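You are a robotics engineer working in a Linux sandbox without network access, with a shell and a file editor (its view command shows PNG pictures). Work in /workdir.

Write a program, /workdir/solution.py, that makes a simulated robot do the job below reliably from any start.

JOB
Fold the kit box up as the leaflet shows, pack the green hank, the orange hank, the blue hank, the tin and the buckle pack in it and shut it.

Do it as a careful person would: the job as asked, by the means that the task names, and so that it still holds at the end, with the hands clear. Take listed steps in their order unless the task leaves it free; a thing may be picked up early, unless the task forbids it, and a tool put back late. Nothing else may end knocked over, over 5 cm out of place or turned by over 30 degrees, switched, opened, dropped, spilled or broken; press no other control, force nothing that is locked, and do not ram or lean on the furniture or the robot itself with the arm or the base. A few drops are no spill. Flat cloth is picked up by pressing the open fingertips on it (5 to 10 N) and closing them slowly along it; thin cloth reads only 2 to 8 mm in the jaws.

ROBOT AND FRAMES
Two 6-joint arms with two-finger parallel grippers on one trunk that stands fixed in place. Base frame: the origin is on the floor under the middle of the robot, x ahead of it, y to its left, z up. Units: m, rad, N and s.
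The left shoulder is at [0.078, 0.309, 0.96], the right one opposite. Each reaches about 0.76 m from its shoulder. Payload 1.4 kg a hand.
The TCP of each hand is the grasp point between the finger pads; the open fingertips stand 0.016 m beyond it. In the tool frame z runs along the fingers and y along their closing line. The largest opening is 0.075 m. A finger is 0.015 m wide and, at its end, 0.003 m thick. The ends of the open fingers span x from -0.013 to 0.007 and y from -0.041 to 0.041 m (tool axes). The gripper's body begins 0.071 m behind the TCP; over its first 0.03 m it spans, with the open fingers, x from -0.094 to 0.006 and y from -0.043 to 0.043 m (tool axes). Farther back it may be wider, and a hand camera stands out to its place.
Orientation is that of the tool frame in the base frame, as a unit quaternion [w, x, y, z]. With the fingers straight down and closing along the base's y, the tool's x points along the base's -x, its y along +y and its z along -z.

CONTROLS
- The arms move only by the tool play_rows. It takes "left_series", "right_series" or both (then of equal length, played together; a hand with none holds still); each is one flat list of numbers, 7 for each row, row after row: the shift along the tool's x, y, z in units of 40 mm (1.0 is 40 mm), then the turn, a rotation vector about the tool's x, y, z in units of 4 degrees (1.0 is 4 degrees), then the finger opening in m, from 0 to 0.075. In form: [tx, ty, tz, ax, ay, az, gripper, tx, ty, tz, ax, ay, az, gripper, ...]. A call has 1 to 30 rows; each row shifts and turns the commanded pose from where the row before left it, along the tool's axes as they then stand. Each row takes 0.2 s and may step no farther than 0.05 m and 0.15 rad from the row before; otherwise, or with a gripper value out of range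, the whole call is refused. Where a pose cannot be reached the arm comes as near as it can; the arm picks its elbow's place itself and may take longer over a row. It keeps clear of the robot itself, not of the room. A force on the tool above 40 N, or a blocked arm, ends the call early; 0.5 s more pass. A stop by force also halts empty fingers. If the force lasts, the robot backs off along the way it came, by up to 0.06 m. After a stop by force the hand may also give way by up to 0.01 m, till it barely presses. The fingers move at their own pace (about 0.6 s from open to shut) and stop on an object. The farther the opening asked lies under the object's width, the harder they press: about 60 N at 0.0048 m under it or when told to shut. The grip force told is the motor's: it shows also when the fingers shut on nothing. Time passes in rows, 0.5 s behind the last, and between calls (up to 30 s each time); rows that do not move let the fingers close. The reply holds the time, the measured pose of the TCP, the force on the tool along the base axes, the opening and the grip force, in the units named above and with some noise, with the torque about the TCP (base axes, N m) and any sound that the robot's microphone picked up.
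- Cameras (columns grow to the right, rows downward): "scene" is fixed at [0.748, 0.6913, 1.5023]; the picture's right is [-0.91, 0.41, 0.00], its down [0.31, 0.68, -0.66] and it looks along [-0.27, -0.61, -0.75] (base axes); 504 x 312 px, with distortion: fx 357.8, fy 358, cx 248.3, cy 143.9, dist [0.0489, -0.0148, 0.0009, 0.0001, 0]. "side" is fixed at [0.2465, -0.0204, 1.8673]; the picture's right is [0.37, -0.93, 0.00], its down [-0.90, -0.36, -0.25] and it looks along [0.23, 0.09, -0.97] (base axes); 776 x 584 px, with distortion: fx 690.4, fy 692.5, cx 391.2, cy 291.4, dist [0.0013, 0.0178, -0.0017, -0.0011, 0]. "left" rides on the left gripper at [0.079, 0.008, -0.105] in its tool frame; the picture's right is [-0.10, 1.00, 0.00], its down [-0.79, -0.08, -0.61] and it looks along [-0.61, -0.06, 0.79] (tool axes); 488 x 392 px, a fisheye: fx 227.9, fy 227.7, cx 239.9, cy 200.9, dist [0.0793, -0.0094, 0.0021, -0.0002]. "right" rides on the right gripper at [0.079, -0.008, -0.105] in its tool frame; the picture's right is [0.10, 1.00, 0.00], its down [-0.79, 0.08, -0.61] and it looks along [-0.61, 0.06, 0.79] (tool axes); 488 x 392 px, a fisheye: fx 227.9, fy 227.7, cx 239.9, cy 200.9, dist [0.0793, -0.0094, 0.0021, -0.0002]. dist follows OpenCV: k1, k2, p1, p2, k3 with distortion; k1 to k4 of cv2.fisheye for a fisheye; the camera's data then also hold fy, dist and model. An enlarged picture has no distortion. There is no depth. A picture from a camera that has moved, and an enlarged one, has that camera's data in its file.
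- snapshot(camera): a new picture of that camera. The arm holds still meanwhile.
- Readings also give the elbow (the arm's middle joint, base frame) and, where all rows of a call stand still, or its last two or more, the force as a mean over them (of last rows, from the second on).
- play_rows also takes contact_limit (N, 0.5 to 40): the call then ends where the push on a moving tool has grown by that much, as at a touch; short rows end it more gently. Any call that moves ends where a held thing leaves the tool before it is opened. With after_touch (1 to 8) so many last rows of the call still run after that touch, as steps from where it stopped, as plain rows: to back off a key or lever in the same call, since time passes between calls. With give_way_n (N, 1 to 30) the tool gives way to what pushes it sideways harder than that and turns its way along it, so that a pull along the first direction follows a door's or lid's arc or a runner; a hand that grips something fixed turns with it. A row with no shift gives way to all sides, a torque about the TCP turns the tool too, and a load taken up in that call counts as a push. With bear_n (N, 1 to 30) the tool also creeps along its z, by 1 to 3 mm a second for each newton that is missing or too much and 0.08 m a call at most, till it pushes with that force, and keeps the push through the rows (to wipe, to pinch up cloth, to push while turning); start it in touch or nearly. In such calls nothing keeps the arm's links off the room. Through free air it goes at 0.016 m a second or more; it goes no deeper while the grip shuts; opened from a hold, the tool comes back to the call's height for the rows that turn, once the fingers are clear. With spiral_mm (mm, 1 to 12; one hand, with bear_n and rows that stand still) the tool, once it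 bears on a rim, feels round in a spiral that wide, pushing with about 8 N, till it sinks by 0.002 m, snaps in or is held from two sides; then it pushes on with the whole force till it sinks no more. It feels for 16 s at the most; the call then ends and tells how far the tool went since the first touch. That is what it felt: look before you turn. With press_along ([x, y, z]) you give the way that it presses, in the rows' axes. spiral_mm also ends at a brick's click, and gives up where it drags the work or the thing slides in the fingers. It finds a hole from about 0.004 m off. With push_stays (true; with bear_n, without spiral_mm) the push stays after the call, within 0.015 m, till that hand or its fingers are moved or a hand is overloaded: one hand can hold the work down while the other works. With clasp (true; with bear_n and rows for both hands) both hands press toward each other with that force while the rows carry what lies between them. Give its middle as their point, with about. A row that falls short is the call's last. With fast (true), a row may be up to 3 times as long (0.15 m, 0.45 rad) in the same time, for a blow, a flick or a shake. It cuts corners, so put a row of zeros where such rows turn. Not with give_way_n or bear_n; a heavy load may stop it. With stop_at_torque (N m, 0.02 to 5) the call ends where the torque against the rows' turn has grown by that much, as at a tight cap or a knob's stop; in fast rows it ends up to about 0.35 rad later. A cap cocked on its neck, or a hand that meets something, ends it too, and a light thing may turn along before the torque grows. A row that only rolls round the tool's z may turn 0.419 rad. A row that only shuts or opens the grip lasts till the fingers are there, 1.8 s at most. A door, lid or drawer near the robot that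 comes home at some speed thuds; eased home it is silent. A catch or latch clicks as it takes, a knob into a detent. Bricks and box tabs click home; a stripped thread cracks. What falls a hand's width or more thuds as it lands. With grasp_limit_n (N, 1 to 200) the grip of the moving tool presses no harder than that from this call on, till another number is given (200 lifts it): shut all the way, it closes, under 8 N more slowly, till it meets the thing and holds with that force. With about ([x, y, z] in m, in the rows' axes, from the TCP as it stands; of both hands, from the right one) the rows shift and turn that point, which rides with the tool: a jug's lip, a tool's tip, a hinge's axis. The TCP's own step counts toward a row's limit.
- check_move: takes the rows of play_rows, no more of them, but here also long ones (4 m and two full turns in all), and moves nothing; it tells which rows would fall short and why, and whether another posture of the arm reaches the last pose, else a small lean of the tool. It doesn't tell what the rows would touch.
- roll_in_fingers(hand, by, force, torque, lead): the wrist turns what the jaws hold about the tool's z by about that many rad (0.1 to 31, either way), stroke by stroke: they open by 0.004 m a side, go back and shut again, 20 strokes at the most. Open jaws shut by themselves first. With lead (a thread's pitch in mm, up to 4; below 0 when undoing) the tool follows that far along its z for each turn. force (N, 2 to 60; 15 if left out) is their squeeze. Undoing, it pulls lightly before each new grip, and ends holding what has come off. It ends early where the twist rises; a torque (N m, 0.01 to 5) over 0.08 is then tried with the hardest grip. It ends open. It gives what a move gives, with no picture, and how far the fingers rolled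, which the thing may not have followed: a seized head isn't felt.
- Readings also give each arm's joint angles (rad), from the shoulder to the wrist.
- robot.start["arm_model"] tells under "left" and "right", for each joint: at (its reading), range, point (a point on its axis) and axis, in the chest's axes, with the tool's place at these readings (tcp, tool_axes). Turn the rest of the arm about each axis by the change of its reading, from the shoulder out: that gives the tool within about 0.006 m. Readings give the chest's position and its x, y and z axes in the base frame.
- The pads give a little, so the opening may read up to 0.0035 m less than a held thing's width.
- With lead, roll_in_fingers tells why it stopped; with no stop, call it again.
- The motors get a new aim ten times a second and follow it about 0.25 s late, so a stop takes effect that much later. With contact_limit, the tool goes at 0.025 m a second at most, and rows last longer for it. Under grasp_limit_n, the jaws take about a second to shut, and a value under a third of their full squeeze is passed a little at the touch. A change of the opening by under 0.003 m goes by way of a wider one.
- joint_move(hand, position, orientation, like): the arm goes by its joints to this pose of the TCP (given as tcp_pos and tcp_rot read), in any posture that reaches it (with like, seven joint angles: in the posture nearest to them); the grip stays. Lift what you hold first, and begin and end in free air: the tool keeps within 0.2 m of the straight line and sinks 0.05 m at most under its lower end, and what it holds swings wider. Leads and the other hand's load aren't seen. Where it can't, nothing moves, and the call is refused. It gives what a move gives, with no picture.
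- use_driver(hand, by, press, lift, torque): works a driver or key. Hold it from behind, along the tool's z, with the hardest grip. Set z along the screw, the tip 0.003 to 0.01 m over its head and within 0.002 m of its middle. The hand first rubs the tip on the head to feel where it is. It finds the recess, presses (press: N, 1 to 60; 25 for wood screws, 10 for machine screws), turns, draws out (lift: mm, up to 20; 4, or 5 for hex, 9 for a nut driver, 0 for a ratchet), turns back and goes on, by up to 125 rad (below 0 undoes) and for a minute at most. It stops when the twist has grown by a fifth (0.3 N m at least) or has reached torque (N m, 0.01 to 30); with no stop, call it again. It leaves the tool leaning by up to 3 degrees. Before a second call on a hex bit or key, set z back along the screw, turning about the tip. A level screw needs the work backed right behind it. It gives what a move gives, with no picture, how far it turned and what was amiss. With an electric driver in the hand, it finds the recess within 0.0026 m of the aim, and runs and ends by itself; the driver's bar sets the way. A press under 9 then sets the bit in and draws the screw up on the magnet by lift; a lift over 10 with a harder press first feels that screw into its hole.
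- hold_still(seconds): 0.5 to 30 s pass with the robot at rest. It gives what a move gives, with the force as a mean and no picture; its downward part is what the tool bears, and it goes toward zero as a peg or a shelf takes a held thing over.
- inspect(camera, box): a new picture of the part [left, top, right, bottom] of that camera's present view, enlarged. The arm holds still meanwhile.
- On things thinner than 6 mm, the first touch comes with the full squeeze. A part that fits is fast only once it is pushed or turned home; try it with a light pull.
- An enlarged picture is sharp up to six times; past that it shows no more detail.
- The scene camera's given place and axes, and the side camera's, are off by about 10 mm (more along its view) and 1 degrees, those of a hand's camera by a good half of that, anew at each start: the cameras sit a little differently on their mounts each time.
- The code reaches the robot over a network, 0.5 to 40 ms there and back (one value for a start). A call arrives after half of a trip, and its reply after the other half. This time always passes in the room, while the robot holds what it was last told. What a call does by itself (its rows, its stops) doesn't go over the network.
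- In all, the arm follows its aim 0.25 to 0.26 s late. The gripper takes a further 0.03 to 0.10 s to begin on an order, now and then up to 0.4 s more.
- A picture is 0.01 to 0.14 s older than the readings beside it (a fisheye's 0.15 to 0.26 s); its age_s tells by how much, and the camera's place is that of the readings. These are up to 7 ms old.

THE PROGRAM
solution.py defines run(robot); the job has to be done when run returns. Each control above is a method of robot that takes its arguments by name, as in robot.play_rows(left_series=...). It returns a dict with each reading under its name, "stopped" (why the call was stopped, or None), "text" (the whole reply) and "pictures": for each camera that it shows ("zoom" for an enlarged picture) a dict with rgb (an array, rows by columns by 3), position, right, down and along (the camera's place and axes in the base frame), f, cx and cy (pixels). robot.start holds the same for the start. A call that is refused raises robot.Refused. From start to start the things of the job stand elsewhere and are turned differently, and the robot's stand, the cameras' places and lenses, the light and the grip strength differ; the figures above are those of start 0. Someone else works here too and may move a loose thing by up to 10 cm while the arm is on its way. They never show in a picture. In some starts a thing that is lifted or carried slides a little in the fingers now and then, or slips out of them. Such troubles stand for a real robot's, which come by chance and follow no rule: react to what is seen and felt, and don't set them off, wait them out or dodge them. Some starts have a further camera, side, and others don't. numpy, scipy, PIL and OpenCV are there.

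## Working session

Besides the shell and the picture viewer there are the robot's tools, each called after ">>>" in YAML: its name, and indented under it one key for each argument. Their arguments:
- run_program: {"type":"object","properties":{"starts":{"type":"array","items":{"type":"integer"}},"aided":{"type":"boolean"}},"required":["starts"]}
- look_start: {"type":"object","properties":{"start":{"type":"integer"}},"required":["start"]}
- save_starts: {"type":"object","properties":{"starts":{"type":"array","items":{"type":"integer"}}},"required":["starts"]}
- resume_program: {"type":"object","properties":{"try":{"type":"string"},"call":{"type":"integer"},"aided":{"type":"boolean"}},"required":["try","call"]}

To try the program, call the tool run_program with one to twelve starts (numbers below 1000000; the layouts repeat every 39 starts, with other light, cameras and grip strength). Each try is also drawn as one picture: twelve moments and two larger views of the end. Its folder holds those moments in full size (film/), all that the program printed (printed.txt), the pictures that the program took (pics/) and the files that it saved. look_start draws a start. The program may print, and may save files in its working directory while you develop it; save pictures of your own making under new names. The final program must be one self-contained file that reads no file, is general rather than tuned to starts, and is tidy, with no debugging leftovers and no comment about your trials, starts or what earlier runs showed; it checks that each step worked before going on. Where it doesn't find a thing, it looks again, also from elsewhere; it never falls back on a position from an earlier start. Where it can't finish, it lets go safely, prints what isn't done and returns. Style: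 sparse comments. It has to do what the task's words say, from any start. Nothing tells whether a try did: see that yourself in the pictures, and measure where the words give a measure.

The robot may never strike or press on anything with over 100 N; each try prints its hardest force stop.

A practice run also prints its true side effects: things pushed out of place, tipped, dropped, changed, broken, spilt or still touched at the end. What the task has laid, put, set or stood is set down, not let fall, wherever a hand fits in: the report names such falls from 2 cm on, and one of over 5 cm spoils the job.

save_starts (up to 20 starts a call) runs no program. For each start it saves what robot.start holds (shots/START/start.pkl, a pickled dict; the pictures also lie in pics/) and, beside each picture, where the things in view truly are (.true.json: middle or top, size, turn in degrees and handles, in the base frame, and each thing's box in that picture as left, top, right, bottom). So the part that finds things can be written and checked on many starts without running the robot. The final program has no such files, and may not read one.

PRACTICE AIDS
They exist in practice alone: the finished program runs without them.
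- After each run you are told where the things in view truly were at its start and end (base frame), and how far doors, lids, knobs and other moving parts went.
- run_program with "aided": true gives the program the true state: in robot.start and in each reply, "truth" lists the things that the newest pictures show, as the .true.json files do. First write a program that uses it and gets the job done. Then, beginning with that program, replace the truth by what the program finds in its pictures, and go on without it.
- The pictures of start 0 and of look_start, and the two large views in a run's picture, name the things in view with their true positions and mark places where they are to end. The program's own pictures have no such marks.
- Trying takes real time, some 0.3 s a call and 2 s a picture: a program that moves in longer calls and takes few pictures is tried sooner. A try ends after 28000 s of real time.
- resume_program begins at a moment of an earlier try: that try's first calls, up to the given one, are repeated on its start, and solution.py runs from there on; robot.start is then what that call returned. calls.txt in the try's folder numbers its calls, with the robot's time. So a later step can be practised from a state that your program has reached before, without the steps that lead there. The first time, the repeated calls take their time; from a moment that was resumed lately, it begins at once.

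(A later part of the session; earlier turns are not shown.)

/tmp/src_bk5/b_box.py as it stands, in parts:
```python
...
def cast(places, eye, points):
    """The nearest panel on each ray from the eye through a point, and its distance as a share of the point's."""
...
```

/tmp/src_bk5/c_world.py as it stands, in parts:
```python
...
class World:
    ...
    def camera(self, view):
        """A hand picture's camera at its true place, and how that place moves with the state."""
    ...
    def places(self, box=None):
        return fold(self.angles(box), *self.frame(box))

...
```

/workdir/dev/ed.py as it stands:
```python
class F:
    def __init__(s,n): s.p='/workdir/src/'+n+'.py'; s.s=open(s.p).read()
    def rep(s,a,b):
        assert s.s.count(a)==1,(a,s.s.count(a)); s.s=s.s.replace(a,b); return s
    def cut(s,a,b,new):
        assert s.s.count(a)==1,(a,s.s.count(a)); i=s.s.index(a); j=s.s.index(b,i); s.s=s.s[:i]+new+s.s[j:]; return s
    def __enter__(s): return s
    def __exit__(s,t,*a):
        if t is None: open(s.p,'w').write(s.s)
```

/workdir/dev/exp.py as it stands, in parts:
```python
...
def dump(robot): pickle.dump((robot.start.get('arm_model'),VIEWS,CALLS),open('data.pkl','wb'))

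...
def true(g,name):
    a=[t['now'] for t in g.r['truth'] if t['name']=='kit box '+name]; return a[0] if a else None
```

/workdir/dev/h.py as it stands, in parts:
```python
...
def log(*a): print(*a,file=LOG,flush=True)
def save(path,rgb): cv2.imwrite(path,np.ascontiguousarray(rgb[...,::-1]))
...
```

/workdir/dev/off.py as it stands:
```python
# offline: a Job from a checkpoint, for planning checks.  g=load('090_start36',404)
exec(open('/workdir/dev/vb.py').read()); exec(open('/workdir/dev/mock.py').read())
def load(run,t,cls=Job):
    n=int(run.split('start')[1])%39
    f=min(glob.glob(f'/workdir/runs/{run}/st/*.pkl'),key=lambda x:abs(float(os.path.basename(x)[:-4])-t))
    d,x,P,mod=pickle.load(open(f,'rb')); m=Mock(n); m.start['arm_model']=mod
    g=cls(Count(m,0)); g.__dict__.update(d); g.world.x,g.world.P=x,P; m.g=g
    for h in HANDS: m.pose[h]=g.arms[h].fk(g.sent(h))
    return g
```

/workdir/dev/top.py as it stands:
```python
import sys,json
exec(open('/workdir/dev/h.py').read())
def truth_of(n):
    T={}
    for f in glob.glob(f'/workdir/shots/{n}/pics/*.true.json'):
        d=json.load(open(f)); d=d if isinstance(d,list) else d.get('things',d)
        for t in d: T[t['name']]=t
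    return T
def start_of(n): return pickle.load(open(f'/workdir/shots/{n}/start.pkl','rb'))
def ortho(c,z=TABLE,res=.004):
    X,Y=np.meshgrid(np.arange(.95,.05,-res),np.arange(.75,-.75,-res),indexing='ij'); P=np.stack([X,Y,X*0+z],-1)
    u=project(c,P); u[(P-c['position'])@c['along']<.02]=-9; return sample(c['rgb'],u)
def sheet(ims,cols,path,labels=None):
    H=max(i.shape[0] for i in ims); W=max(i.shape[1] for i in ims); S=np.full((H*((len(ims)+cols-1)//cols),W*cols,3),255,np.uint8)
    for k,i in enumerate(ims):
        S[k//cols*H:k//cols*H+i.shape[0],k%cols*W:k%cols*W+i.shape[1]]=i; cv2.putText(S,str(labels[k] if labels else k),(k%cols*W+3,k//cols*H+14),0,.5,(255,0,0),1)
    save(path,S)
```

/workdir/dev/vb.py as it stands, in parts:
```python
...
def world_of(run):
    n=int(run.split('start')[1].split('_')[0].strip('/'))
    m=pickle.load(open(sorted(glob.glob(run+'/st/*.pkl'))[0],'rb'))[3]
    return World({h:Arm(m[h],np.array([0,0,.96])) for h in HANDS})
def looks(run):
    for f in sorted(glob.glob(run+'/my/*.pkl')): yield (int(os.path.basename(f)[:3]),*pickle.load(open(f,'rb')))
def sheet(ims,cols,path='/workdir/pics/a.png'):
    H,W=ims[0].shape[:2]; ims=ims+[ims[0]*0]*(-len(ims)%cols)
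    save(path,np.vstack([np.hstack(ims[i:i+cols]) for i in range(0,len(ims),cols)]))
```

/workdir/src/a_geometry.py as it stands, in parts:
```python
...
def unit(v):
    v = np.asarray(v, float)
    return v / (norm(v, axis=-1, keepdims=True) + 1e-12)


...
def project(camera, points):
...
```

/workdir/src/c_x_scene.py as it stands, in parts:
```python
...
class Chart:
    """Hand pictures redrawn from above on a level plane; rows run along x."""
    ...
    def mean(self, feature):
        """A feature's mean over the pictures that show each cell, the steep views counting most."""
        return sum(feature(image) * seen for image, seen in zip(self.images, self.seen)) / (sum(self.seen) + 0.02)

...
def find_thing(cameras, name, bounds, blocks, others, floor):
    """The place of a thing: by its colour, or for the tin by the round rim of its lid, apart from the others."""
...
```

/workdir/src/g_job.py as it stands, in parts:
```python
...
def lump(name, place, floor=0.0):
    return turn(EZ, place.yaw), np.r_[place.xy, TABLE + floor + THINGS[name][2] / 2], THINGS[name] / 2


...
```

```bash
cd /workdir; for d in runs/096_start2 runs/096_start8 runs/094_start1 runs/095_*; do echo $d; grep -E "^[0-9]+ (pushed|lower|touch|in |down L|tucked|pressed|hold)|^lid " $d/log.txt | cut -c1-210 | head -12; done; cat dev/d1.py; cat dev/lib.py
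```

```text
runs/096_start2
620 down L tip 14 -18 4 | miss 0 1 -0 | F 2 -3 6 | w 27.6 g 20 {'inner wall': 95, 'front wall': 90, 'wall top': 84, 'right front ear': 90, 'right side': 89, 'left front ear': 90, 'right back ear': 95, 'left sid
767 down L tip 60 29 4 | miss -0 0 0 | F -2 2 6 | w 35.6 g 20 {'right back ear': 95, 'right side': 89, 'back wall': 16, 'right front ear': 90, 'inner wall': 95, 'front wall': 90, 'wall top': 84, 'left back ear'
lid right 0.2 0 0.35 0
878 hold L tip 0 336 113 | miss 1 -1 4 | F -3 -1 -1 | w 0.0 g 38 R tip -2 -77 52 | miss 2 -3 5 | F -1 -2 19 | w 0.2 g 40 {'wall top': 84, 'front wall': 90, 'inner wall': 95, 'lid flap': 57, 'left front ear': 90
884 pushed L tip 2 17 112 | miss -2 8 -5 | F 1 -0 4 | w 0.0 g 38 R tip -2 -77 52 | miss 2 -3 5 | F 0 -2 18 | w 0.2 g 40 {'wall top': 84, 'lid': 48, 'front wall': 90, 'inner wall': 95, 'left front ear': 90, 'lid
888 lower 152 L tip 2 17 89 | miss -2 8 -4 | F 1 -1 3 | w 0.0 g 39 R tip 0 -140 106 | miss -0 -0 -1 | F -0 -1 -2 | w 0.2 g 40 {'lid': 62, 'lid flap': 57, 'wall top': 84, 'back wall': 91, 'right lid wing': 101, 
890 touch L tip 2 17 89 | miss -2 8 -4 | F 0 -0 5 | w 0.0 g 38 R tip -1 -87 115 | miss 1 0 -1 | F -0 -0 3 | w 0.2 g 40 {'lid': 62, 'lid flap': 57, 'wall top': 84, 'back wall': 91, 'right lid wing': 101, 'front 
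891 in L tip 2 13 89 | miss -2 11 -5 | F 0 1 3 | w 0.0 g 39 R tip -2 -64 89 | miss 2 -3 4 | F -3 -5 2 | w 0.2 g 40 {'lid flap': 99, 'lid': 67, 'wall top': 84, 'inner wall': 95, 'front wall': 90, 'back wall': 88
893 down L tip -0 9 68 | miss 1 10 3 | F 1 1 4 | w 0.0 g 38 R tip 1 -56 66 | miss -1 -10 -3 | F -3 -4 3 | w 0.2 g 40 {'lid': 85, 'wall top': 84, 'lid flap': 92, 'inner wall': 95, 'front wall': 90, 'right front 
895 tucked 182 L tip -1 9 52 | miss 1 8 10 | F -2 2 5 | w 0.0 g 39 R tip -2 -66 62 | miss 2 -4 1 | F 0 1 1 | w 0.2 g 40 {'lid': 94, 'wall top': 84, 'front wall': 90, 'inner wall': 96, 'lid flap': 86, 'left fron
898 pressed 183.2 L tip 1 12 51 | miss -1 5 4 | F 1 -1 10 | w 0.0 g 38 R tip -1 -140 103 | miss 1 -0 2 | F 0 0 -3 | w 0.2 g 40 {'lid': 94, 'wall top': 84, 'lid flap': 85, 'inner wall': 96, 'back wall': 88, 'fro
runs/096_start8
798 down L tip 13 1 4 | miss 2 -1 0 | F -0 -0 6 | w 27.6 g 17 stops so far: 2, the hardest at 40 N {'inner wall': 93, 'front wall': 90, 'right side': 89, 'wall top': 86, 'right back ear': 96, 'back wall': 20, '
842 down L tip 58 28 4 | miss 2 1 0 | F -4 2 6 | w 35.4 g 17 stops so far: 2, the hardest at 40 N {'right back ear': 96, 'right side': 89, 'back wall': 21, 'right front ear': 90, 'inner wall': 93, 'front wall':
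lid right 0.14 0 0.46 0
855 hold L tip -3 340 112 | miss 2 -4 2 | F -2 -1 -1 | w 0.0 g 44 R tip -2 -81 52 | miss 2 1 5 | F -0 -3 18 | w 0.0 g 43 stops so far: 2, the hardest at 40 N {'wall top': 86, 'front wall': 90, 'inner wall': 93,
861 pushed L tip 0 20 110 | miss -0 6 -3 | F 0 2 5 | w 0.0 g 44 R tip -2 -81 52 | miss 2 1 5 | F 0 -3 19 | w 0.0 g 43 stops so far: 2, the hardest at 40 N {'wall top': 86, 'lid': 48, 'front wall': 90, 'inner wa
864 lower 152 L tip 1 18 88 | miss -1 7 -3 | F 0 0 4 | w 0.0 g 44 R tip 0 -142 106 | miss -0 2 -1 | F 2 1 -2 | w 0.0 g 43 stops so far: 2, the hardest at 40 N {'lid': 63, 'lid flap': 55, 'back wall': 90, 'wall 
866 touch L tip 0 18 88 | miss -1 7 -2 | F 0 -0 4 | w 0.0 g 44 R tip 1 -88 114 | miss -1 1 -0 | F -0 -2 3 | w 0.0 g 43 stops so far: 2, the hardest at 40 N {'lid': 63, 'lid flap': 55, 'wall top': 86, 'back wall
868 in L tip -1 14 85 | miss 1 10 -1 | F -3 4 2 | w 0.0 g 44 R tip -5 -64 89 | miss 5 -3 3 | F 3 -4 1 | w 0.0 g 42 stops so far: 2, the hardest at 40 N {'lid flap': 80, 'lid': 73, 'wall top': 86, 'inner wall': 
870 down L tip -1 12 78 | miss 1 7 -7 | F -2 5 8 | w 0.0 g 44 R tip -4 -62 77 | miss 4 -4 -14 | F -2 -8 8 | w 0.0 g 43 stops so far: 2, the hardest at 40 N {'lid': 78, 'lid flap': 79, 'wall top': 86, 'inner wal
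871 tucked 176 L tip -0 11 60 | miss 0 7 2 | F 1 2 7 | w 0.0 g 44 R tip -2 -68 71 | miss 2 -2 -8 | F -1 -0 2 | w 0.0 g 43 stops so far: 2, the hardest at 40 N {'lid': 87, 'wall top': 86, 'lid flap': 34, 'front 
874 pressed 177.4 L tip 0 12 58 | miss -0 5 -3 | F 0 -1 12 | w 0.0 g 44 R tip 0 -140 104 | miss -0 -0 1 | F -0 1 -3 | w 0.0 g 43 stops so far: 2, the hardest at 40 N {'lid': 87, 'back wall': 90, 'wall top': 86,
876 lower 156 L tip -1 24 80 | miss 1 1 5 | F 0 -1 -2 | w 0.0 g 44 R tip 0 -140 104 | miss -0 -0 1 | F 1 1 -2 | w 0.0 g 43 stops so far: 2, the hardest at 40 N {'lid': 77, 'lid flap': 44, 'back wall': 86, 'wall
runs/094_start1
lid right 0.14 0 0.47 0
738 hold L tip -3 341 107 | miss 1 2 1 | F 0 0 1 | w 0.0 g 43 R tip -2 -80 52 | miss 2 0 5 | F -1 -3 19 | w 0.2 g 42 {'wall top': 86, 'front wall': 90, 'inner wall': 93, 'lid flap': 56, 'left front ear': 90, 'r
744 pushed L tip -0 20 111 | miss 0 5 -4 | F 2 0 3 | w 0.0 g 43 R tip -2 -80 52 | miss 2 0 5 | F 0 -3 18 | w 0.2 g 42 {'wall top': 86, 'lid': 47, 'front wall': 90, 'inner wall': 93, 'left front ear': 90, 'lid f
747 lower 151 L tip -0 18 90 | miss 0 6 -4 | F 1 -1 4 | w 0.0 g 43 R tip -0 -142 103 | miss 0 2 2 | F 1 1 -2 | w 0.2 g 41 {'lid': 60, 'lid flap': 56, 'back wall': 91, 'wall top': 86, 'right lid wing': 101, 'lef
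749 touch L tip -0 19 89 | miss 0 6 -4 | F 0 0 3 | w 0.0 g 44 R tip 1 -85 119 | miss -1 -1 -1 | F -0 -0 3 | w 0.2 g 41 {'lid': 60, 'lid flap': 56, 'wall top': 86, 'back wall': 91, 'right lid wing': 101, 'left l
751 in L tip 0 14 89 | miss -0 10 -5 | F -2 3 2 | w 0.0 g 44 R tip -2 -64 93 | miss 2 -2 4 | F -1 -4 2 | w 0.2 g 41 {'lid flap': 98, 'lid': 65, 'wall top': 86, 'inner wall': 93, 'front wall': 90, 'back wall': 8
753 down L tip -1 12 74 | miss 1 7 -2 | F 1 2 4 | w 0.0 g 44 R tip 0 -56 68 | miss -0 -10 -5 | F 1 -3 2 | w 0.2 g 41 {'lid': 81, 'lid flap': 93, 'wall top': 86, 'inner wall': 93, 'front wall': 90, 'left front e
755 tucked 183 L tip -3 13 51 | miss 3 4 10 | F 3 -1 6 | w 0.0 g 43 R tip -0 -66 65 | miss 0 -4 -2 | F 1 -0 2 | w 0.2 g 41 {'lid': 94, 'wall top': 86, 'front wall': 90, 'inner wall': 93, 'lid flap': 86, 'back w
758 pressed 185.1 L tip -1 16 49 | miss 1 1 6 | F 3 -3 12 | w 0.0 g 43 R tip 0 -140 105 | miss -0 0 -0 | F 2 1 -2 | w 0.2 g 42 {'lid': 95, 'back wall': 88, 'wall top': 86, 'lid flap': 84, 'inner wall': 94, 'fro
runs/095_start6
lid left 0.15 0 0.42 0
866 hold L tip 2 -80 52 | miss -2 0 5 | F 0 -3 17 | w 0.0 g 46 R tip -4 348 100 | miss 1 -1 3 | F 4 -1 1 | w 0.1 g 40 stops so far: 5, the hardest at 40 N {'wall top': 88, 'front wall': 90, 'inner wall': 91, 'l
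872 pushed L tip 2 -80 52 | miss -2 -0 5 | F -1 -2 17 | w 0.0 g 46 R tip -1 19 112 | miss 1 7 -5 | F -1 -0 4 | w 0.1 g 41 stops so far: 5, the hardest at 40 N {'wall top': 88, 'lid': 48, 'front wall': 90, 'inne
875 lower 151 L tip -3 -143 106 | miss 3 3 -1 | F -2 -1 -2 | w 0.0 g 46 R tip -1 18 90 | miss 1 7 -5 | F -1 -0 3 | w 0.1 g 41 stops so far: 5, the hardest at 40 N {'lid': 61, 'lid flap': 55, 'back wall': 90, 'w
877 touch L tip -2 -86 120 | miss 2 1 -1 | F 5 -0 1 | w 0.0 g 46 R tip -2 19 87 | miss 2 6 -2 | F 6 4 4 | w 0.1 g 40 stops so far: 5, the hardest at 40 N {'lid': 63, 'lid flap': 55, 'wall top': 88, 'back wall':
879 in L tip 1 -65 95 | miss -1 -0 2 | F -4 -4 1 | w 0.0 g 46 R tip -0 16 87 | miss 0 8 -3 | F 4 4 0 | w 0.1 g 41 stops so far: 5, the hardest at 40 N {'lid flap': 96, 'lid': 66, 'wall top': 88, 'inner wall': 9
881 down L tip 1 -58 67 | miss -1 -8 -4 | F 1 -3 1 | w 0.0 g 46 R tip 0 13 74 | miss -0 6 -2 | F 2 4 3 | w 0.1 g 41 stops so far: 5, the hardest at 40 N {'lid': 81, 'lid flap': 93, 'wall top': 88, 'inner wall':
883 tucked 182 L tip 2 -67 65 | miss -2 -3 -2 | F -1 0 2 | w 0.0 g 46 R tip 0 13 53 | miss -0 4 9 | F -0 -0 4 | w 0.1 g 40 stops so far: 5, the hardest at 40 N {'lid': 94, 'wall top': 88, 'front wall': 90, 'inn
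886 pressed 183.2 L tip -2 -141 107 | miss 2 1 -2 | F 1 2 -2 | w 0.0 g 46 R tip -1 16 51 | miss 1 1 4 | F 0 -0 11 | w 0.1 g 41 stops so far: 5, the hardest at 40 N {'lid': 94, 'back wall': 88, 'wall top': 88, '
import sys
exec(open('/workdir/dev/fake.py').read())
for n in map(int,sys.argv[1:]):
    LOG=open('/tmp/dry/%d.log'%n,'w')
    t=time.time(); g=fake(n); res='ok'
    try:
        for f in (g.survey,g.bend_inner_wall,g.raise_sides,g.fold_ears,g.close_front,g.fold_lid,g.pack,g.shut,g.leave): f()
    except Trouble as e: res='FAILED '+str(e)
    LOG.close(); L=open('/tmp/dry/%d.log'%n).read()
    print(n,res,'home',(g.home*[1e3,1e3,57.3]).round(),'t %.0f'%g.reply['t'],'cpu %.0f'%(time.time()-t),sorted(set(l[8:] for l in L.split('\n') if l.startswith('TROUBLE'))),flush=True)
import glob
for _f in sorted(glob.glob('/workdir/src/*.py')): exec(compile(open(_f).read(),_f,'exec'))
np.set_printoptions(precision=3, suppress=True, linewidth=200)
```

```bash
cd /workdir; cp -r src /tmp/src_bk6; ls runs/096_start13/pics | wc -l; ls runs/096_start13/pics | tail -5; grep -nE "spot tin|pack tin|grip " runs/096_start13/log.txt | cut -c1-160 | head -30; cat /tmp/t10.py; cat dev/vb.py | head -40
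```

```text
816
995_left.png
996_right.json
996_right.png
999_left.json
999_left.png
6:spot tin 0.76 [ 0.446 -0.424] 0
268:573 grip R tip 63 523 2 | miss -2 -0 -0 | F 3 -2 8 | w 27.1 g 20 stops so far: 2, the hardest at 40 N {'lid flap': 57, 'wall top': 86, 'right front ear': 90
276:596 grip R tip -86 383 1 | miss -4 -0 1 | F 2 0 3 | w 27.6 g 19 stops so far: 2, the hardest at 40 N {'lid flap': 57, 'left lid wing': 101, 'lid': -1, 'wall
284:618 grip L tip -25 -237 -0 | miss -2 -2 2 | F 2 1 3 | w 27.9 g 19 stops so far: 2, the hardest at 40 N {'front wall': 90, 'inner wall': 93, 'wall top': 86, 
290:pack tin right 0.61 (150, -1, 15, 0, 0, 0) 0.31 ((60, -32), 90, -1, np.int64(15), 0)
291:spot tin 0.75 [ 0.442 -0.428] 0
292:642 grip R tip -49 493 1 | miss -1 0 1 | F 2 -2 4 | w 38.5 g 19 stops so far: 2, the hardest at 40 N {'lid flap': 57, 'wall top': 86, 'front wall': 90, 'inn
300:663 grip L tip -75 -317 2 | miss -2 -0 0 | F 1 1 3 | w 35.7 g 20 stops so far: 2, the hardest at 40 N {'lid flap': 57, 'left front ear': 90, 'front wall': 9
315:spot tin 0.95 [0.327 0.117] 0
326:spot tin 0.97 [0.328 0.116] 0
328:pack tin left 1.57 (120, -1, -15, 0, 0, 0) 0.18 ((60, -32), 270, -1, np.int64(-15), 0)
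329:spot tin 0.98 [0.328 0.116] 0
330:692 grip L tip 67 -55 9 | miss -3 7 -4 | F 6 -3 5 | w 40.0 g 19 stops so far: 2, the hardest at 40 N {'right side': 89, 'inner wall': 93, 'front wall': 90, 
336:spot tin 0.49 [0.314 0.084] 0
338:spot tin 0.51 [0.312 0.076] 0
342:spot tin 0.48 [0.312 0.074] 0
344:spot tin 0.51 [0.312 0.078] 0
348:spot tin 0.48 [0.312 0.074] 0
350:spot tin 0.51 [0.312 0.078] 0
354:spot tin 0.48 [0.312 0.074] 0
356:spot tin 0.51 [0.312 0.078] 0
360:spot tin 0.51 [0.312 0.082] 0
362:spot tin 0.52 [0.312 0.08 ] 0
366:spot tin 0.52 [0.312 0.08 ] 0
368:spot tin 0.53 [0.312 0.08 ] 0
372:spot tin 0.47 [0.312 0.074] 0
374:spot tin 0.51 [0.312 0.078] 0
378:spot tin 0.48 [0.312 0.074] 0
380:spot tin 0.51 [0.312 0.078] 0
384:spot tin 0.48 [0.312 0.074] 0
exec(open('/workdir/dev/vb.py').read())
D=pickle.load(open('/tmp/tin.pkl','rb'))
for n,(c,tb,hid,xy) in D.items():
    p=find_thing(c,'tin',tb+[(0,.02),(0,-.02)],hid[:1],hid[1:],0); q=find_thing(c,'tin',tb+[(0,.02),(0,-.02)],hid[:1],hid[1:]+[lump('tin',Place(0,xy,0))],0); print(n,round(p.score,2),(p.xy-xy)*1e3,'false',round(q.score,2),q.xy)
exec(open('/workdir/dev/off.py').read())
for run,t,ids in (('092_start17',1080,(126,127,128,167,168,172,173)),):
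  for i in ids:
    g=load(run,t)
    if not os.path.exists(f'/workdir/runs/{run}/my/{i}.pkl'): continue
    v,x,P,T,_=pickle.load(open(f'/workdir/runs/{run}/my/{i}.pkl','rb')); g.world.x=x
    print('view',i)
    import io,contextlib
    for name in TIN_LAST: g.spot(name,g.cameras([v]),g.at(0,0,0),(CARD,))
    c=g.cameras([v]); q=find_thing(c,'tin',g.at(0,0,0)[:2]+np.array([[-.15],[.15]]),g.leaflet,list(g.loose.values()),CARD); print('false',q)
# vision bench: load saved looks
import sys,pickle,glob,os
exec(open('/workdir/dev/top.py').read()) if 0 else exec(open('/workdir/dev/h.py').read())
def world_of(run):
    n=int(run.split('start')[1].split('_')[0].strip('/'))
    m=pickle.load(open(sorted(glob.glob(run+'/st/*.pkl'))[0],'rb'))[3]
    return World({h:Arm(m[h],np.array([0,0,.96])) for h in HANDS})
def looks(run):
    for f in sorted(glob.glob(run+'/my/*.pkl')): yield (int(os.path.basename(f)[:3]),*pickle.load(open(f,'rb')))
def sheet(ims,cols,path='/workdir/pics/a.png'):
    H,W=ims[0].shape[:2]; ims=ims+[ims[0]*0]*(-len(ims)%cols)
    save(path,np.vstack([np.hstack(ims[i:i+cols]) for i in range(0,len(ims),cols)]))
```

```bash
cd /workdir; python3 - <<'E'
import cv2,numpy as np
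ims=[cv2.imread('runs/096_start2/my/%03d.png'%i) for i in (112,115,120)]
s=cv2.imread('shots/26/pics/000_scene.png') if __import__('os').path.exists('shots/26/pics/000_scene.png') else cv2.imread('start0/pics/000_scene.png')
s=cv2.resize(s,(488,392))
cv2.imwrite('pics/a.png',np.vstack([np.hstack(ims[:2]),np.hstack([ims[2],s])]))
E
```

```text
(no output)
```

View /workdir/pics/a.png

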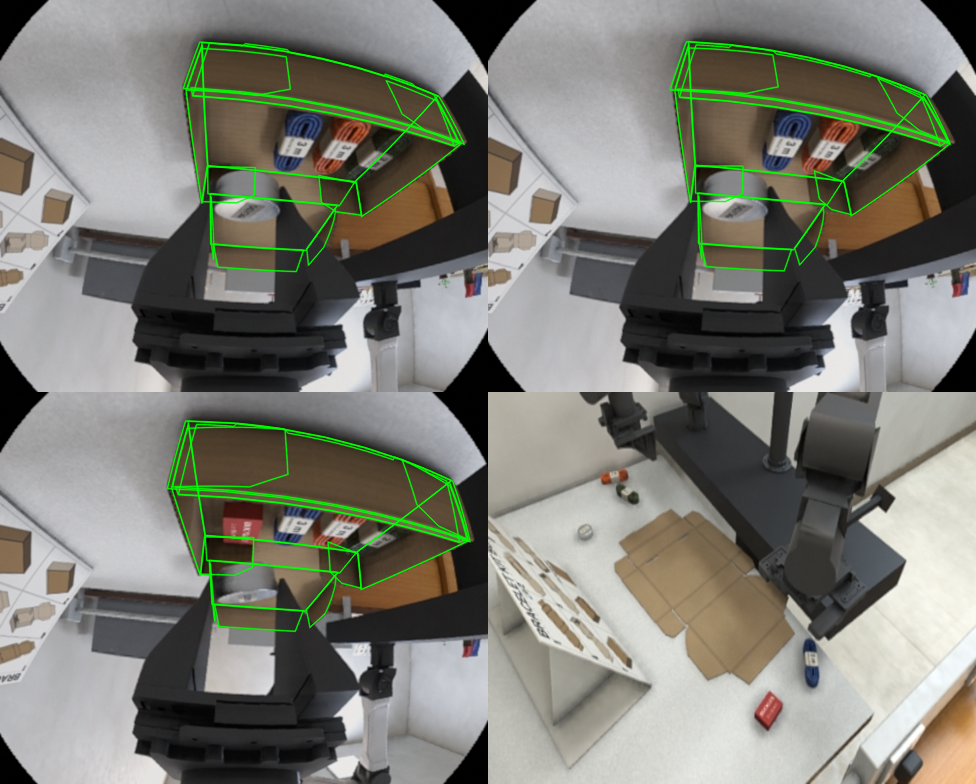

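```bash
cd /workdir; grep -n snapshot runs/096_start13/calls.txt | awk '$0 ~ /6[34][0-9]\./' | head; head -3 runs/096_start13/calls.txt; ls runs/096_start13/pics | sort -n | sed -n '300,330p' | tr '\n' ' '; for r in 2 8 13; do grep -E "spot tin|pack tin" runs/096_start$r/log.txt | head -8; python3 -c "
import json,glob
T=json.load(open(sorted(glob.glob('shots/$r/**/*side*.true.json',recursive=True)+glob.glob('shots/$r/**/*scene*.true.json',recursive=True))[0]))
T=T if isinstance(T,list) else T.get('things',T)
print([t for t in T if 'tin' in t['name']])"; done
```

```text
375:375 631.8 s snapshot
378:378 634.7 s snapshot
387:387 647.4 s snapshot
1 0.1 s check_move
2 2.0 s play_rows
3 2.0 s snapshot
517_left.png 518_right.json 518_right.png 521_left.json 521_left.png 522_right.json 522_right.png 525_left.json 525_left.png 526_right.json 526_right.png 529_left.json 529_left.png 530_right.json 530_right.png 533_left.json 533_left.png 534_right.json 534_right.png 537_left.json 537_left.png 538_right.json 538_right.png 541_left.json 541_left.png 542_right.json 542_right.png 545_left.json 545_left.png 546_right.json 546_right.png spot tin 0.73 [ 0.398 -0.491] 0
pack tin right 1.69 (90, -1, 28, 0, 0, 0) 0.19 ((60, -32), 270, -1, np.int64(28), 0)
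spot tin 0.7 [ 0.406 -0.499] 0
spot tin 0.71 [ 0.394 -0.491] 0
pack tin right 1.74 (90, -1, 28, 0, 0, 0) 0.13 ((60, -32), 270, -1, np.int64(28), 0)
spot tin 0.68 [ 0.404 -0.499] 0
spot tin 0.72 [ 0.39  -0.491] 0
pack tin right 1.53 (120, -1, 40, 0, 0, 0) 0.37 ((60, -32), 270, -1, np.int64(40), 0)
[{'name': 'tin', 'centre': [0.422, -0.49, 0.749], 'size': [0.041, 0.041, 0.018], 'yaw': 75.0, 'tilt': 0, 'foot_top_z': [0.74, 0.758], 'box': [110, 29, 124, 42]}]
spot tin 0.7 [ 0.578 -0.288] 0
pack tin right 0.9 (0, 1, -15, 0, 0, 0) 0.18 ((60, -32), 90, 1, np.int64(-15), 0)
spot tin 0.76 [ 0.566 -0.29 ] 0
spot tin 0.93 [ 0.46  -0.057] 0
[{'name': 'tin', 'centre': [0.576, -0.291, 0.749], 'size': [0.041, 0.041, 0.018], 'yaw': -71.0, 'tilt': 0, 'foot_top_z': [0.74, 0.758], 'box': [54, 94, 74, 109]}]
spot tin 0.76 [ 0.446 -0.424] 0
pack tin right 0.61 (150, -1, 15, 0, 0, 0) 0.31 ((60, -32), 90, -1, np.int64(15), 0)
spot tin 0.75 [ 0.442 -0.428] 0
spot tin 0.95 [0.327 0.117] 0
spot tin 0.97 [0.328 0.116] 0
pack tin left 1.57 (120, -1, -15, 0, 0, 0) 0.18 ((60, -32), 270, -1, np.int64(-15), 0)
spot tin 0.98 [0.328 0.116] 0
spot tin 0.49 [0.314 0.084] 0
[{'name': 'tin', 'centre': [0.463, -0.431, 0.749], 'size': [0.041, 0.041, 0.018], 'yaw': 58.0, 'tilt': 0, 'foot_top_z': [0.74, 0.758], 'box': [330, 116, 341, 126]}]
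```

```bash
cd /workdir; cat dev/sv.py; cat > /tmp/tv.py <<'E'
exec(open('/workdir/dev/vb.py').read())
import json,re
out=[]
for run,xy in (('096_start13',(.463,-.431)),('096_start2',(.422,-.49)),('096_start8',(.576,-.291))):
    run='/workdir/runs/'+run; w=world_of(run)
    L=open(run+'/log.txt').read().split('\n')
    i=[k for k,l in enumerate(L) if l.startswith('pack tin')][0]
    n=[int(l.split()[1]) for l in L[:i] if l.startswith('  look')][-1]
    t0=float([l.split()[-3] for l in L[:i] if l.startswith('keep')][-1])
    w.x=pickle.load(open(run+'/my/%03d.pkl'%n,'rb'))[1]; v=pickle.load(open(run+'/my/%03d.pkl'%n,'rb'))[0]
    c=[l.split() for l in open(run+'/calls.txt') if 'snapshot' in l and float(l.split()[1])>t0][0]
    print(c,glob.glob(run+'/pics/%03d_*'%int(c[0])))
    f=glob.glob(run+'/pics/%03d_*.png'%int(c[0]))[0]; im=cv2.imread(f)[...,::-1]; J=json.load(open(f[:-3]+'json')); print({k:J[k] for k in J if k in('position','along')})
    u=project({k:(np.array(x) if isinstance(x,list) else x) for k,x in J.items()},np.r_[xy,.75]).astype(int)
    out.append(np.hstack([im,cv2.resize(np.pad(im,((60,60),(60,60),(0,0)))[u[1]+11:u[1]+109,u[0]+11:u[0]+109],None,fx=4,fy=4,interpolation=cv2.INTER_CUBIC)]))
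save('/workdir/pics/a.png',np.vstack(out))
E
python3 /tmp/tv.py
```

```text
exec(open('/workdir/dev/top.py').read()); exec(open('/workdir/dev/mock.py').read())
SV=[1,5,6,18,24,25,32,36,37]
def survey_of(n,run='075'):
    V,s=pickle.load(open(glob.glob(f'/workdir/runs/{run}_start{n}/views.pkl')[0],'rb')); m=Mock(n); m.start.update(s); g=Dev(Count(m,0)); return g,V
['378', '634.7', 's', 'snapshot'] []Traceback (most recent call last):
  File "/tmp/tv.py", line 13, in <module>
    f=glob.glob(run+'/pics/%03d_*.png'%int(c[0]))[0]; im=cv2.imread(f)[...,::-1]; J=json.load(open(f[:-3]+'json')); print({k:J[k] for k in J if k in('position','along')})
      ~~~~~~~~~~~~~~~~~~~~~~~~~~~~~~~~~~~~~~~~~~~^^^
IndexError: list index out of range
```

View /workdir/pics/a.png

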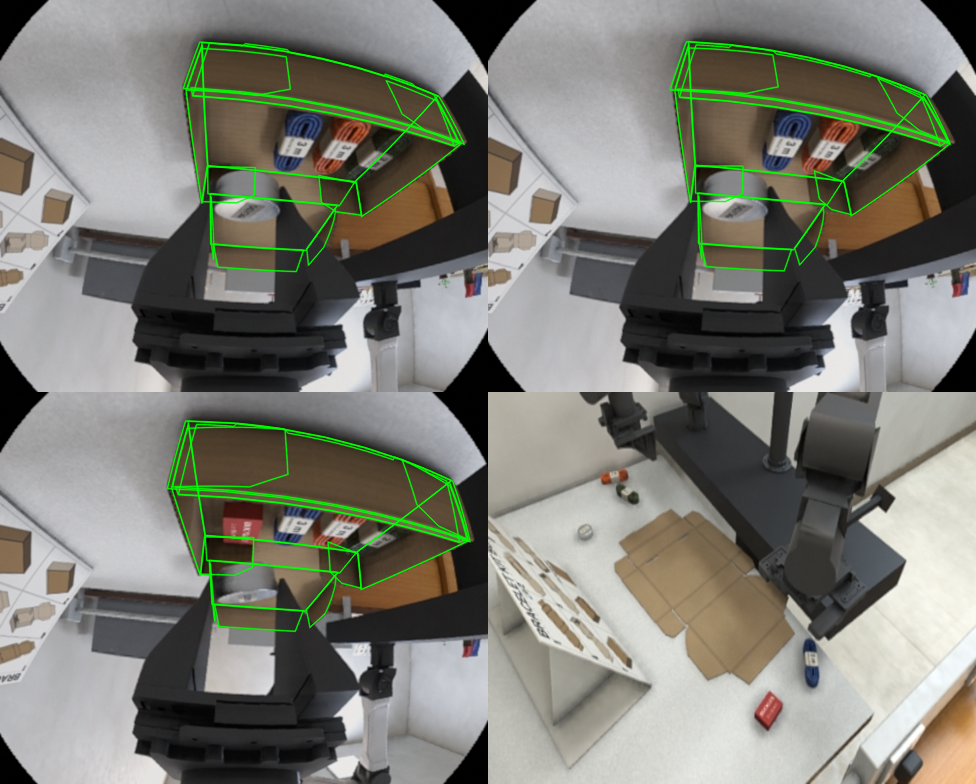

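```bash
cd /workdir; ls runs/096_start13/pics/*.png | xargs -n1 basename | sort -n | head -150 | tr '\n' ' ' | cut -c1-900; echo; ls runs/096_start13/pics/ | grep -c png; grep -c snapshot runs/096_start13/calls.txt; wc -l runs/096_start13/calls.txt; cat runs/096_start13/pics/518_right.json | tr -d ' \n' | cut -c1-600; sed -n 370,382p runs/096_start13/calls.txt
```

```text
000_left.png 000_right.png 000_scene.png 000_side.png 003_left.png 004_right.png 007_left.png 008_right.png 012_left.png 013_right.png 017_left.png 018_right.png 021_left.png 022_right.png 026_left.png 031_left.png 034_left.png 040_left.png 043_left.png 049_left.png 052_left.png 058_left.png 059_side.png 062_left.png 067_left.png 071_left.png 080_left.png 084_right.png 087_left.png 092_left.png 093_left.png 096_left.png 108_left.png 109_side.png 112_left.png 122_left.png 125_right.png 130_right.png 134_right.png 136_left.png 149_left.png 150_side.png 153_left.png 154_left.png 158_left.png 162_right.png 165_left.png 166_left.png 170_left.png 171_side.png 175_left.png 176_left.png 179_left.png 182_left.png 183_left.png 188_left.png 189_side.png 193_left.png 195_right.png 196_right.png 200_right.png 204_left.png 206_right.png 207_right.png 212_right.png 213_side.png 216_right.png 217_right.

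408
404
985 runs/096_start13/calls.txt
{"position":[0.3229,-0.2617,1.0694],"right":[-0.747,0.6639,-0.0351],"down":[0.436,0.5292,0.7279],"along":[0.5019,0.5285,-0.6847],"f":227.9,"cx":239.9,"cy":200.9,"fy":227.7,"dist":[0.0793,-0.0094,0.0021,-0.0002],"model":"fisheye","age_s":0.21}
370 625.3 s play_rows
371 626.0 s play_rows
372 626.7 s play_rows
373 629.0 s play_rows
374 631.8 s play_rows
375 631.8 s snapshot
376 632.1 s check_move
377 634.7 s play_rows
378 634.7 s snapshot
379 636.5 s play_rows
380 637.3 s play_rows
381 638.0 s play_rows
382 640.0 s play_rows
```

```bash
cd /workdir; cat > /tmp/tv.py <<'E'
exec(open('/workdir/dev/vb.py').read())
import json,re
def true_tin(n):
    for f in glob.glob(f'/workdir/shots/{n}/**/*.true.json',recursive=True):
        T=json.load(open(f)); T=T if isinstance(T,list) else T.get('things',T)
        for t in T:
            if t['name']=='tin': return np.array(t['centre'][:2])
D=[]
for run in sorted(glob.glob('/workdir/runs/0[89]*_start*')):
    if not glob.glob(run+'/st/*.pkl') or not os.path.exists(run+'/log.txt'): continue
    txt=open(run+'/log.txt').read()
    if not txt.startswith('  look 1 '): continue
    n=int(run.split('start')[1]); xy=true_tin(n%39); w=world_of(run)
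    if xy is None: continue
    stop=txt.find('pack tin'); last=[int(x) for x in re.findall(r'  look (\d+)',txt[:stop if stop>0 else None])][-1]
    V=[(i,v,x) for i,v,x,*_ in looks(run) if i<=last and 'arm' in v and 'opening' in v]
    if not V: continue
    w.x=V[-1][2]; got=[]
    for i,v,x in V:
        c=w.camera(v)[0]; d=np.r_[xy,.758]-c['position']; u=project(c,np.r_[xy,.75])
        if norm(d)<.36 and unit(d)@c['along']>.7 and 30<u[1]<225 and cast(w.places(x[BOX:]),c['position'],np.r_[xy,.745][None])[1][0]>1.0:
            if all(norm(c['position']-g['position'])>.05 for g in got): got.append(c)
    D+=[(os.path.basename(run),c,xy) for c in got[:4]]
print(len(D),sorted(set(d[0] for d in D)))
pickle.dump(D,open('/tmp/tinv.pkl','wb'))
out=[]
for run,c,xy in D[:48]:
    ch=Chart([c],xy+np.array([[-.06],[.06]]),.00075,.018); im=(ch.images[0]*190).clip(0,255).astype(np.uint8)[:160,:160].copy()
    cv2.circle(im,(80,80),27,(0,255,0),1); d=np.r_[xy,.758]-c['position']
    cv2.putText(im,'%s %.0f %.0f'%(run[9:],deg(np.arccos(-unit(d)[2])),norm(d)*1e3),(2,12),0,.4,(255,0,0)); out.append(im)
sheet(out,8)
E
python3 /tmp/tv.py
```

```text
36 ['085_start1', '085_start17', '085_start36', '090_start1', '090_start17', '090_start36', '090_start4', '092_start1', '092_start17', '092_start36', '092_start6', '096_start13', '096_start26', '096_start8']
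```

View /workdir/pics/a.png

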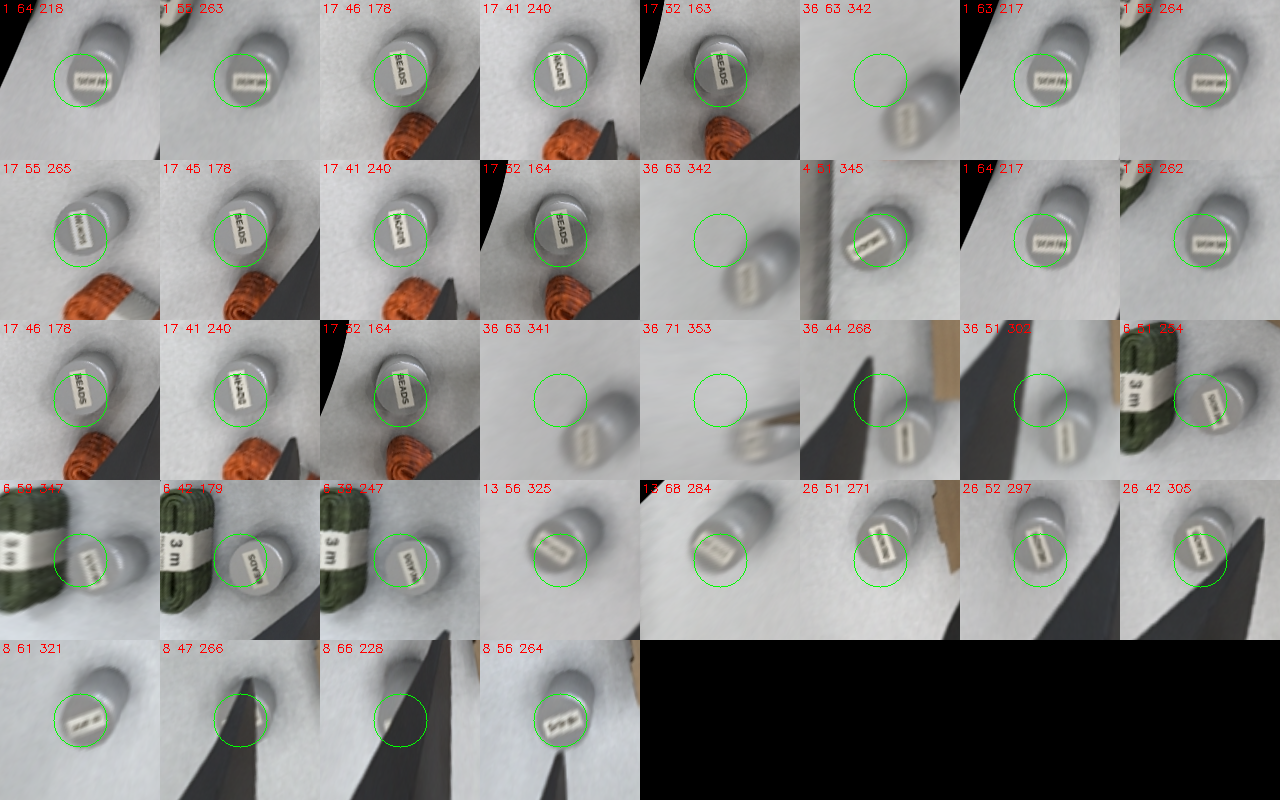

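```bash
cd /workdir; cat > /tmp/tw.py <<'E'
import json,glob,re,numpy as np
for run in sorted(glob.glob('/workdir/runs/09[26]_start*')):
    n=int(run.split('start')[1]); tr={}
    for f in glob.glob(f'/workdir/shots/{n}/**/*.true.json',recursive=True):
        T=json.load(open(f)); T=T if isinstance(T,list) else T.get('things',T)
        for t in T: tr.setdefault(t['name'],[]).append(t['centre'][:2])
    l=[l for l in open(run+'/log.txt') if l.startswith('table')][0]; F=eval(l[l.index("[('"):])
    print(n,[(a,(np.array([x,y])-[v[0] for k,v in tr.items() if k.startswith(a.strip())][0]).round(3).tolist()) for a,s,x,y in F if any(k.startswith(a.strip()) for k in tr)], tr.get('tin'))
E
python3 /tmp/tw.py; ls runs/096_start2 runs/092_start36; grep -i "tin" runs/092_start36/printed.txt | head -3
```

```text
runs/092_start36:
arrivals.txt
calls.txt
film
film.png
log.txt
my
pics
printed.txt
solution.py
st

runs/096_start2:
arrivals.txt
calls.txt
film
film.png
log.txt
my
pics
printed.txt
solution.py
stTraceback (most recent call last):
  File "/tmp/tw.py", line 6, in <module>
    for t in T: tr.setdefault(t['name'],[]).append(t['centre'][:2])
                                                   ~^^^^^^^^^^
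KeyError: 'centre'
```

```bash
cd /workdir; sed -i "s/for t in T: tr.setdefault(t\['name'\],\[\]).append(t\['centre'\]\[:2\])/for t in T: tr.setdefault(t['name'],[]).append(t.get('centre',[0,0])[:2])/" /tmp/tw.py; python3 /tmp/tw.py
```

```text
1 [('gree', [0.008, 0.006]), ('oran', [0.003, 0.004]), ('blue', [-0.006, 0.007]), ('buck', [-0.006, 0.009]), ('tin', [-0.007, 0.008])] [[0.638, -0.233], [0.638, -0.233], [0.638, -0.233], [0.638, -0.233]]
17 [('gree', [-0.008, -0.003]), ('oran', [-0.006, -0.001]), ('blue', [-0.009, 0.003]), ('buck', [-0.01, 0.002]), ('tin', [-0.014, 0.003])] [[0.399, -0.418], [0.399, -0.418], [0.399, -0.418], [0.399, -0.418]]
36 [('gree', [0.027, 0.006]), ('oran', [0.025, 0.006]), ('blue', [0.004, 0.01]), ('buck', [0.005, 0.013]), ('tin', [0.026, 0.01])] [[0.512, -0.319], [0.512, -0.319], [0.512, -0.319], [0.512, -0.319]]
6 [('gree', [0.004, 0.003]), ('oran', [0.002, 0.009]), ('blue', [-0.011, 0.01]), ('buck', [-0.007, 0.009]), ('tin', [-0.001, 0.005])] [[0.344, -0.364], [0.344, -0.364], [0.344, -0.364], [0.344, -0.364]]
13 [('gree', [-0.008, -0.004]), ('oran', [-0.006, -0.002]), ('blue', [-0.008, 0.001]), ('buck', [-0.008, 0.003]), ('tin', [-0.017, 0.007])] [[0.463, -0.431], [0.463, -0.431], [0.463, -0.431], [0.463, -0.431]]
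2 [('gree', [-0.007, -0.006]), ('oran', [-0.01, -0.009]), ('blue', [0.004, 0.0]), ('buck', [0.005, -0.003]), ('tin', [-0.024, -0.001])] [[0.422, -0.49], [0.422, -0.49], [0.422, -0.49], [0.422, -0.49]]
26 [('gree', [-0.013, -0.001]), ('oran', [-0.014, -0.002]), ('blue', [-0.009, 0.003]), ('buck', [-0.011, 0.003]), ('tin', [-0.012, -0.001])] [[0.505, -0.218], [0.505, -0.218], [0.505, -0.218], [0.505, -0.218]]
8 [('gree', [0.004, 0.003]), ('oran', [0.003, 0.001]), ('blue', [0.0, 0.005]), ('buck', [-0.001, 0.006]), ('tin', [0.002, 0.003])] [[0.576, -0.291], [0.576, -0.291], [0.576, -0.291], [0.576, -0.291]]
```

```bash
cd /workdir; python3 - <<'E'
import sys; sys.path.insert(0,'/workdir/dev')
from ed import F
with F('c_x_scene') as f:
    f.rep('''by its colour, or for the tin by the round rim of its lid, apart from the others."""''','''by its colour, or for the tin by its lid's rim and label, apart from the others."""''')
    f.rep('''        return np.mean(fits, 0) / 0.04 * plain
''','''        filled = cv2.morphologyEx(light, cv2.MORPH_CLOSE, disc(3))
        label = (cv2.morphologyEx(filled, cv2.MORPH_TOPHAT, disc(11)) / filled / 0.15).clip(0, 1) * grey
        return (np.mean(fits, 0) / 0.06 + 0.8 * cv2.filter2D(label, -1, disc(15) / disc(15).sum())) * plain
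''')
    f.rep('''def find_rim(chart''','''def disc(size):
    return cv2.getStructuringElement(cv2.MORPH_ELLIPSE, (size, size))


def find_rim(chart''')
E
cat > /tmp/tx.py <<'E'
exec(open('/workdir/dev/vb.py').read())
D=pickle.load(open('/tmp/tinv.pkl','rb')); out=[]
import json
# pick-up views of run 096
for run,t in (('096_start13',634.7),('096_start2',None),('096_start8',None)):
    run='/workdir/runs/'+run; w=world_of(run); L=open(run+'/log.txt').read().split('\n')
    i=[k for k,l in enumerate(L) if l.startswith('pack tin')][0]; n=[int(l.split()[1]) for l in L[:i] if l.startswith('  look')][-1]
    t0=float([l.split()[-3] for l in L[:i] if l.startswith('keep')][-1]); v,w.x=pickle.load(open(run+'/my/%03d.pkl'%n,'rb'))[:2]
    S=[l.split() for l in open(run+'/calls.txt') if 'snapshot' in l]; k=[j for j,c in enumerate(S) if float(c[1])>t0+.5][0]
    f=sorted(glob.glob(run+'/pics/*.png'),key=lambda f:int(os.path.basename(f).split('_')[0]))[4+k]
    J={k:(np.array(x) if isinstance(x,list) else x) for k,x in json.load(open(f[:-3]+'json')).items()}
    c={**v,**J,'rgb':cv2.imread(f)[...,::-1].copy(),'arm':(np.zeros((0,3)),[]),'opening':.067}
    xy=np.array(eval('['+','.join(L[i+1].split('[')[1].split(']')[0].split())+']')); D.append((os.path.basename(run),c,xy))
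for run,c,xy in D:
    p=find_thing([c],'tin',xy+np.array([[-.15],[.15]]),[],[],0); q=find_thing([c],'tin',xy+np.array([[-.15],[.15]]),[],[lump('tin',p._replace(yaw=0)),lump('tin',p._replace(yaw=45))],0)
    o=p.xy if norm(p.xy-xy)<.06 else xy
    ch=Chart([c],o+np.array([[-.06],[.06]]),.00075,.018); im=(ch.images[0]*190).clip(0,255).astype(np.uint8)[:160,:160].copy()
    if o is p.xy: cv2.circle(im,(80,80),27,(0,255,0),1)
    cv2.putText(im,'%s %.2f %.2f'%(run[9:],p.score,q.score),(2,12),0,.45,(255,0,0)); out.append(im)
sheet(out,8)
E
python3 /tmp/tx.py
```

```text
/workdir/src/c_x_scene.py:179: RuntimeWarning: invalid value encountered in divide
  label = (cv2.morphologyEx(filled, cv2.MORPH_TOPHAT, disc(11)) / filled / 0.15).clip(0, 1) * grey
```

View /workdir/pics/a.png

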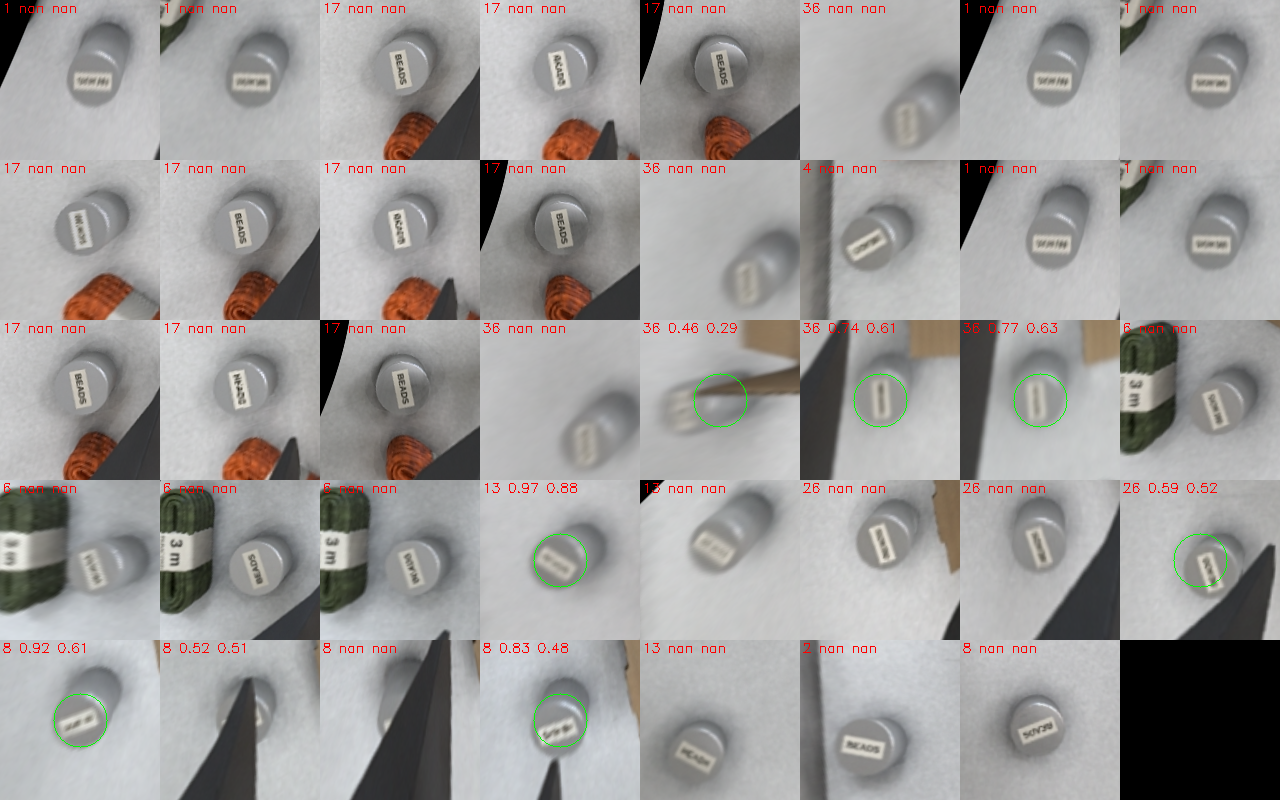

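```bash
cd /workdir; sed -i 's|disc(11)) / filled / 0.15)|disc(11)) / (filled + 0.05) / 0.15)|' src/c_x_scene.py; sed -i 's/lump(.tin.,p._replace(yaw=0)),lump(.tin.,p._replace(yaw=45))/(np.eye(3),np.r_[p.xy,.75],np.array([.03,.03,.03]))/' /tmp/tx.py; python3 /tmp/tx.py
```

```text
(no output)
```

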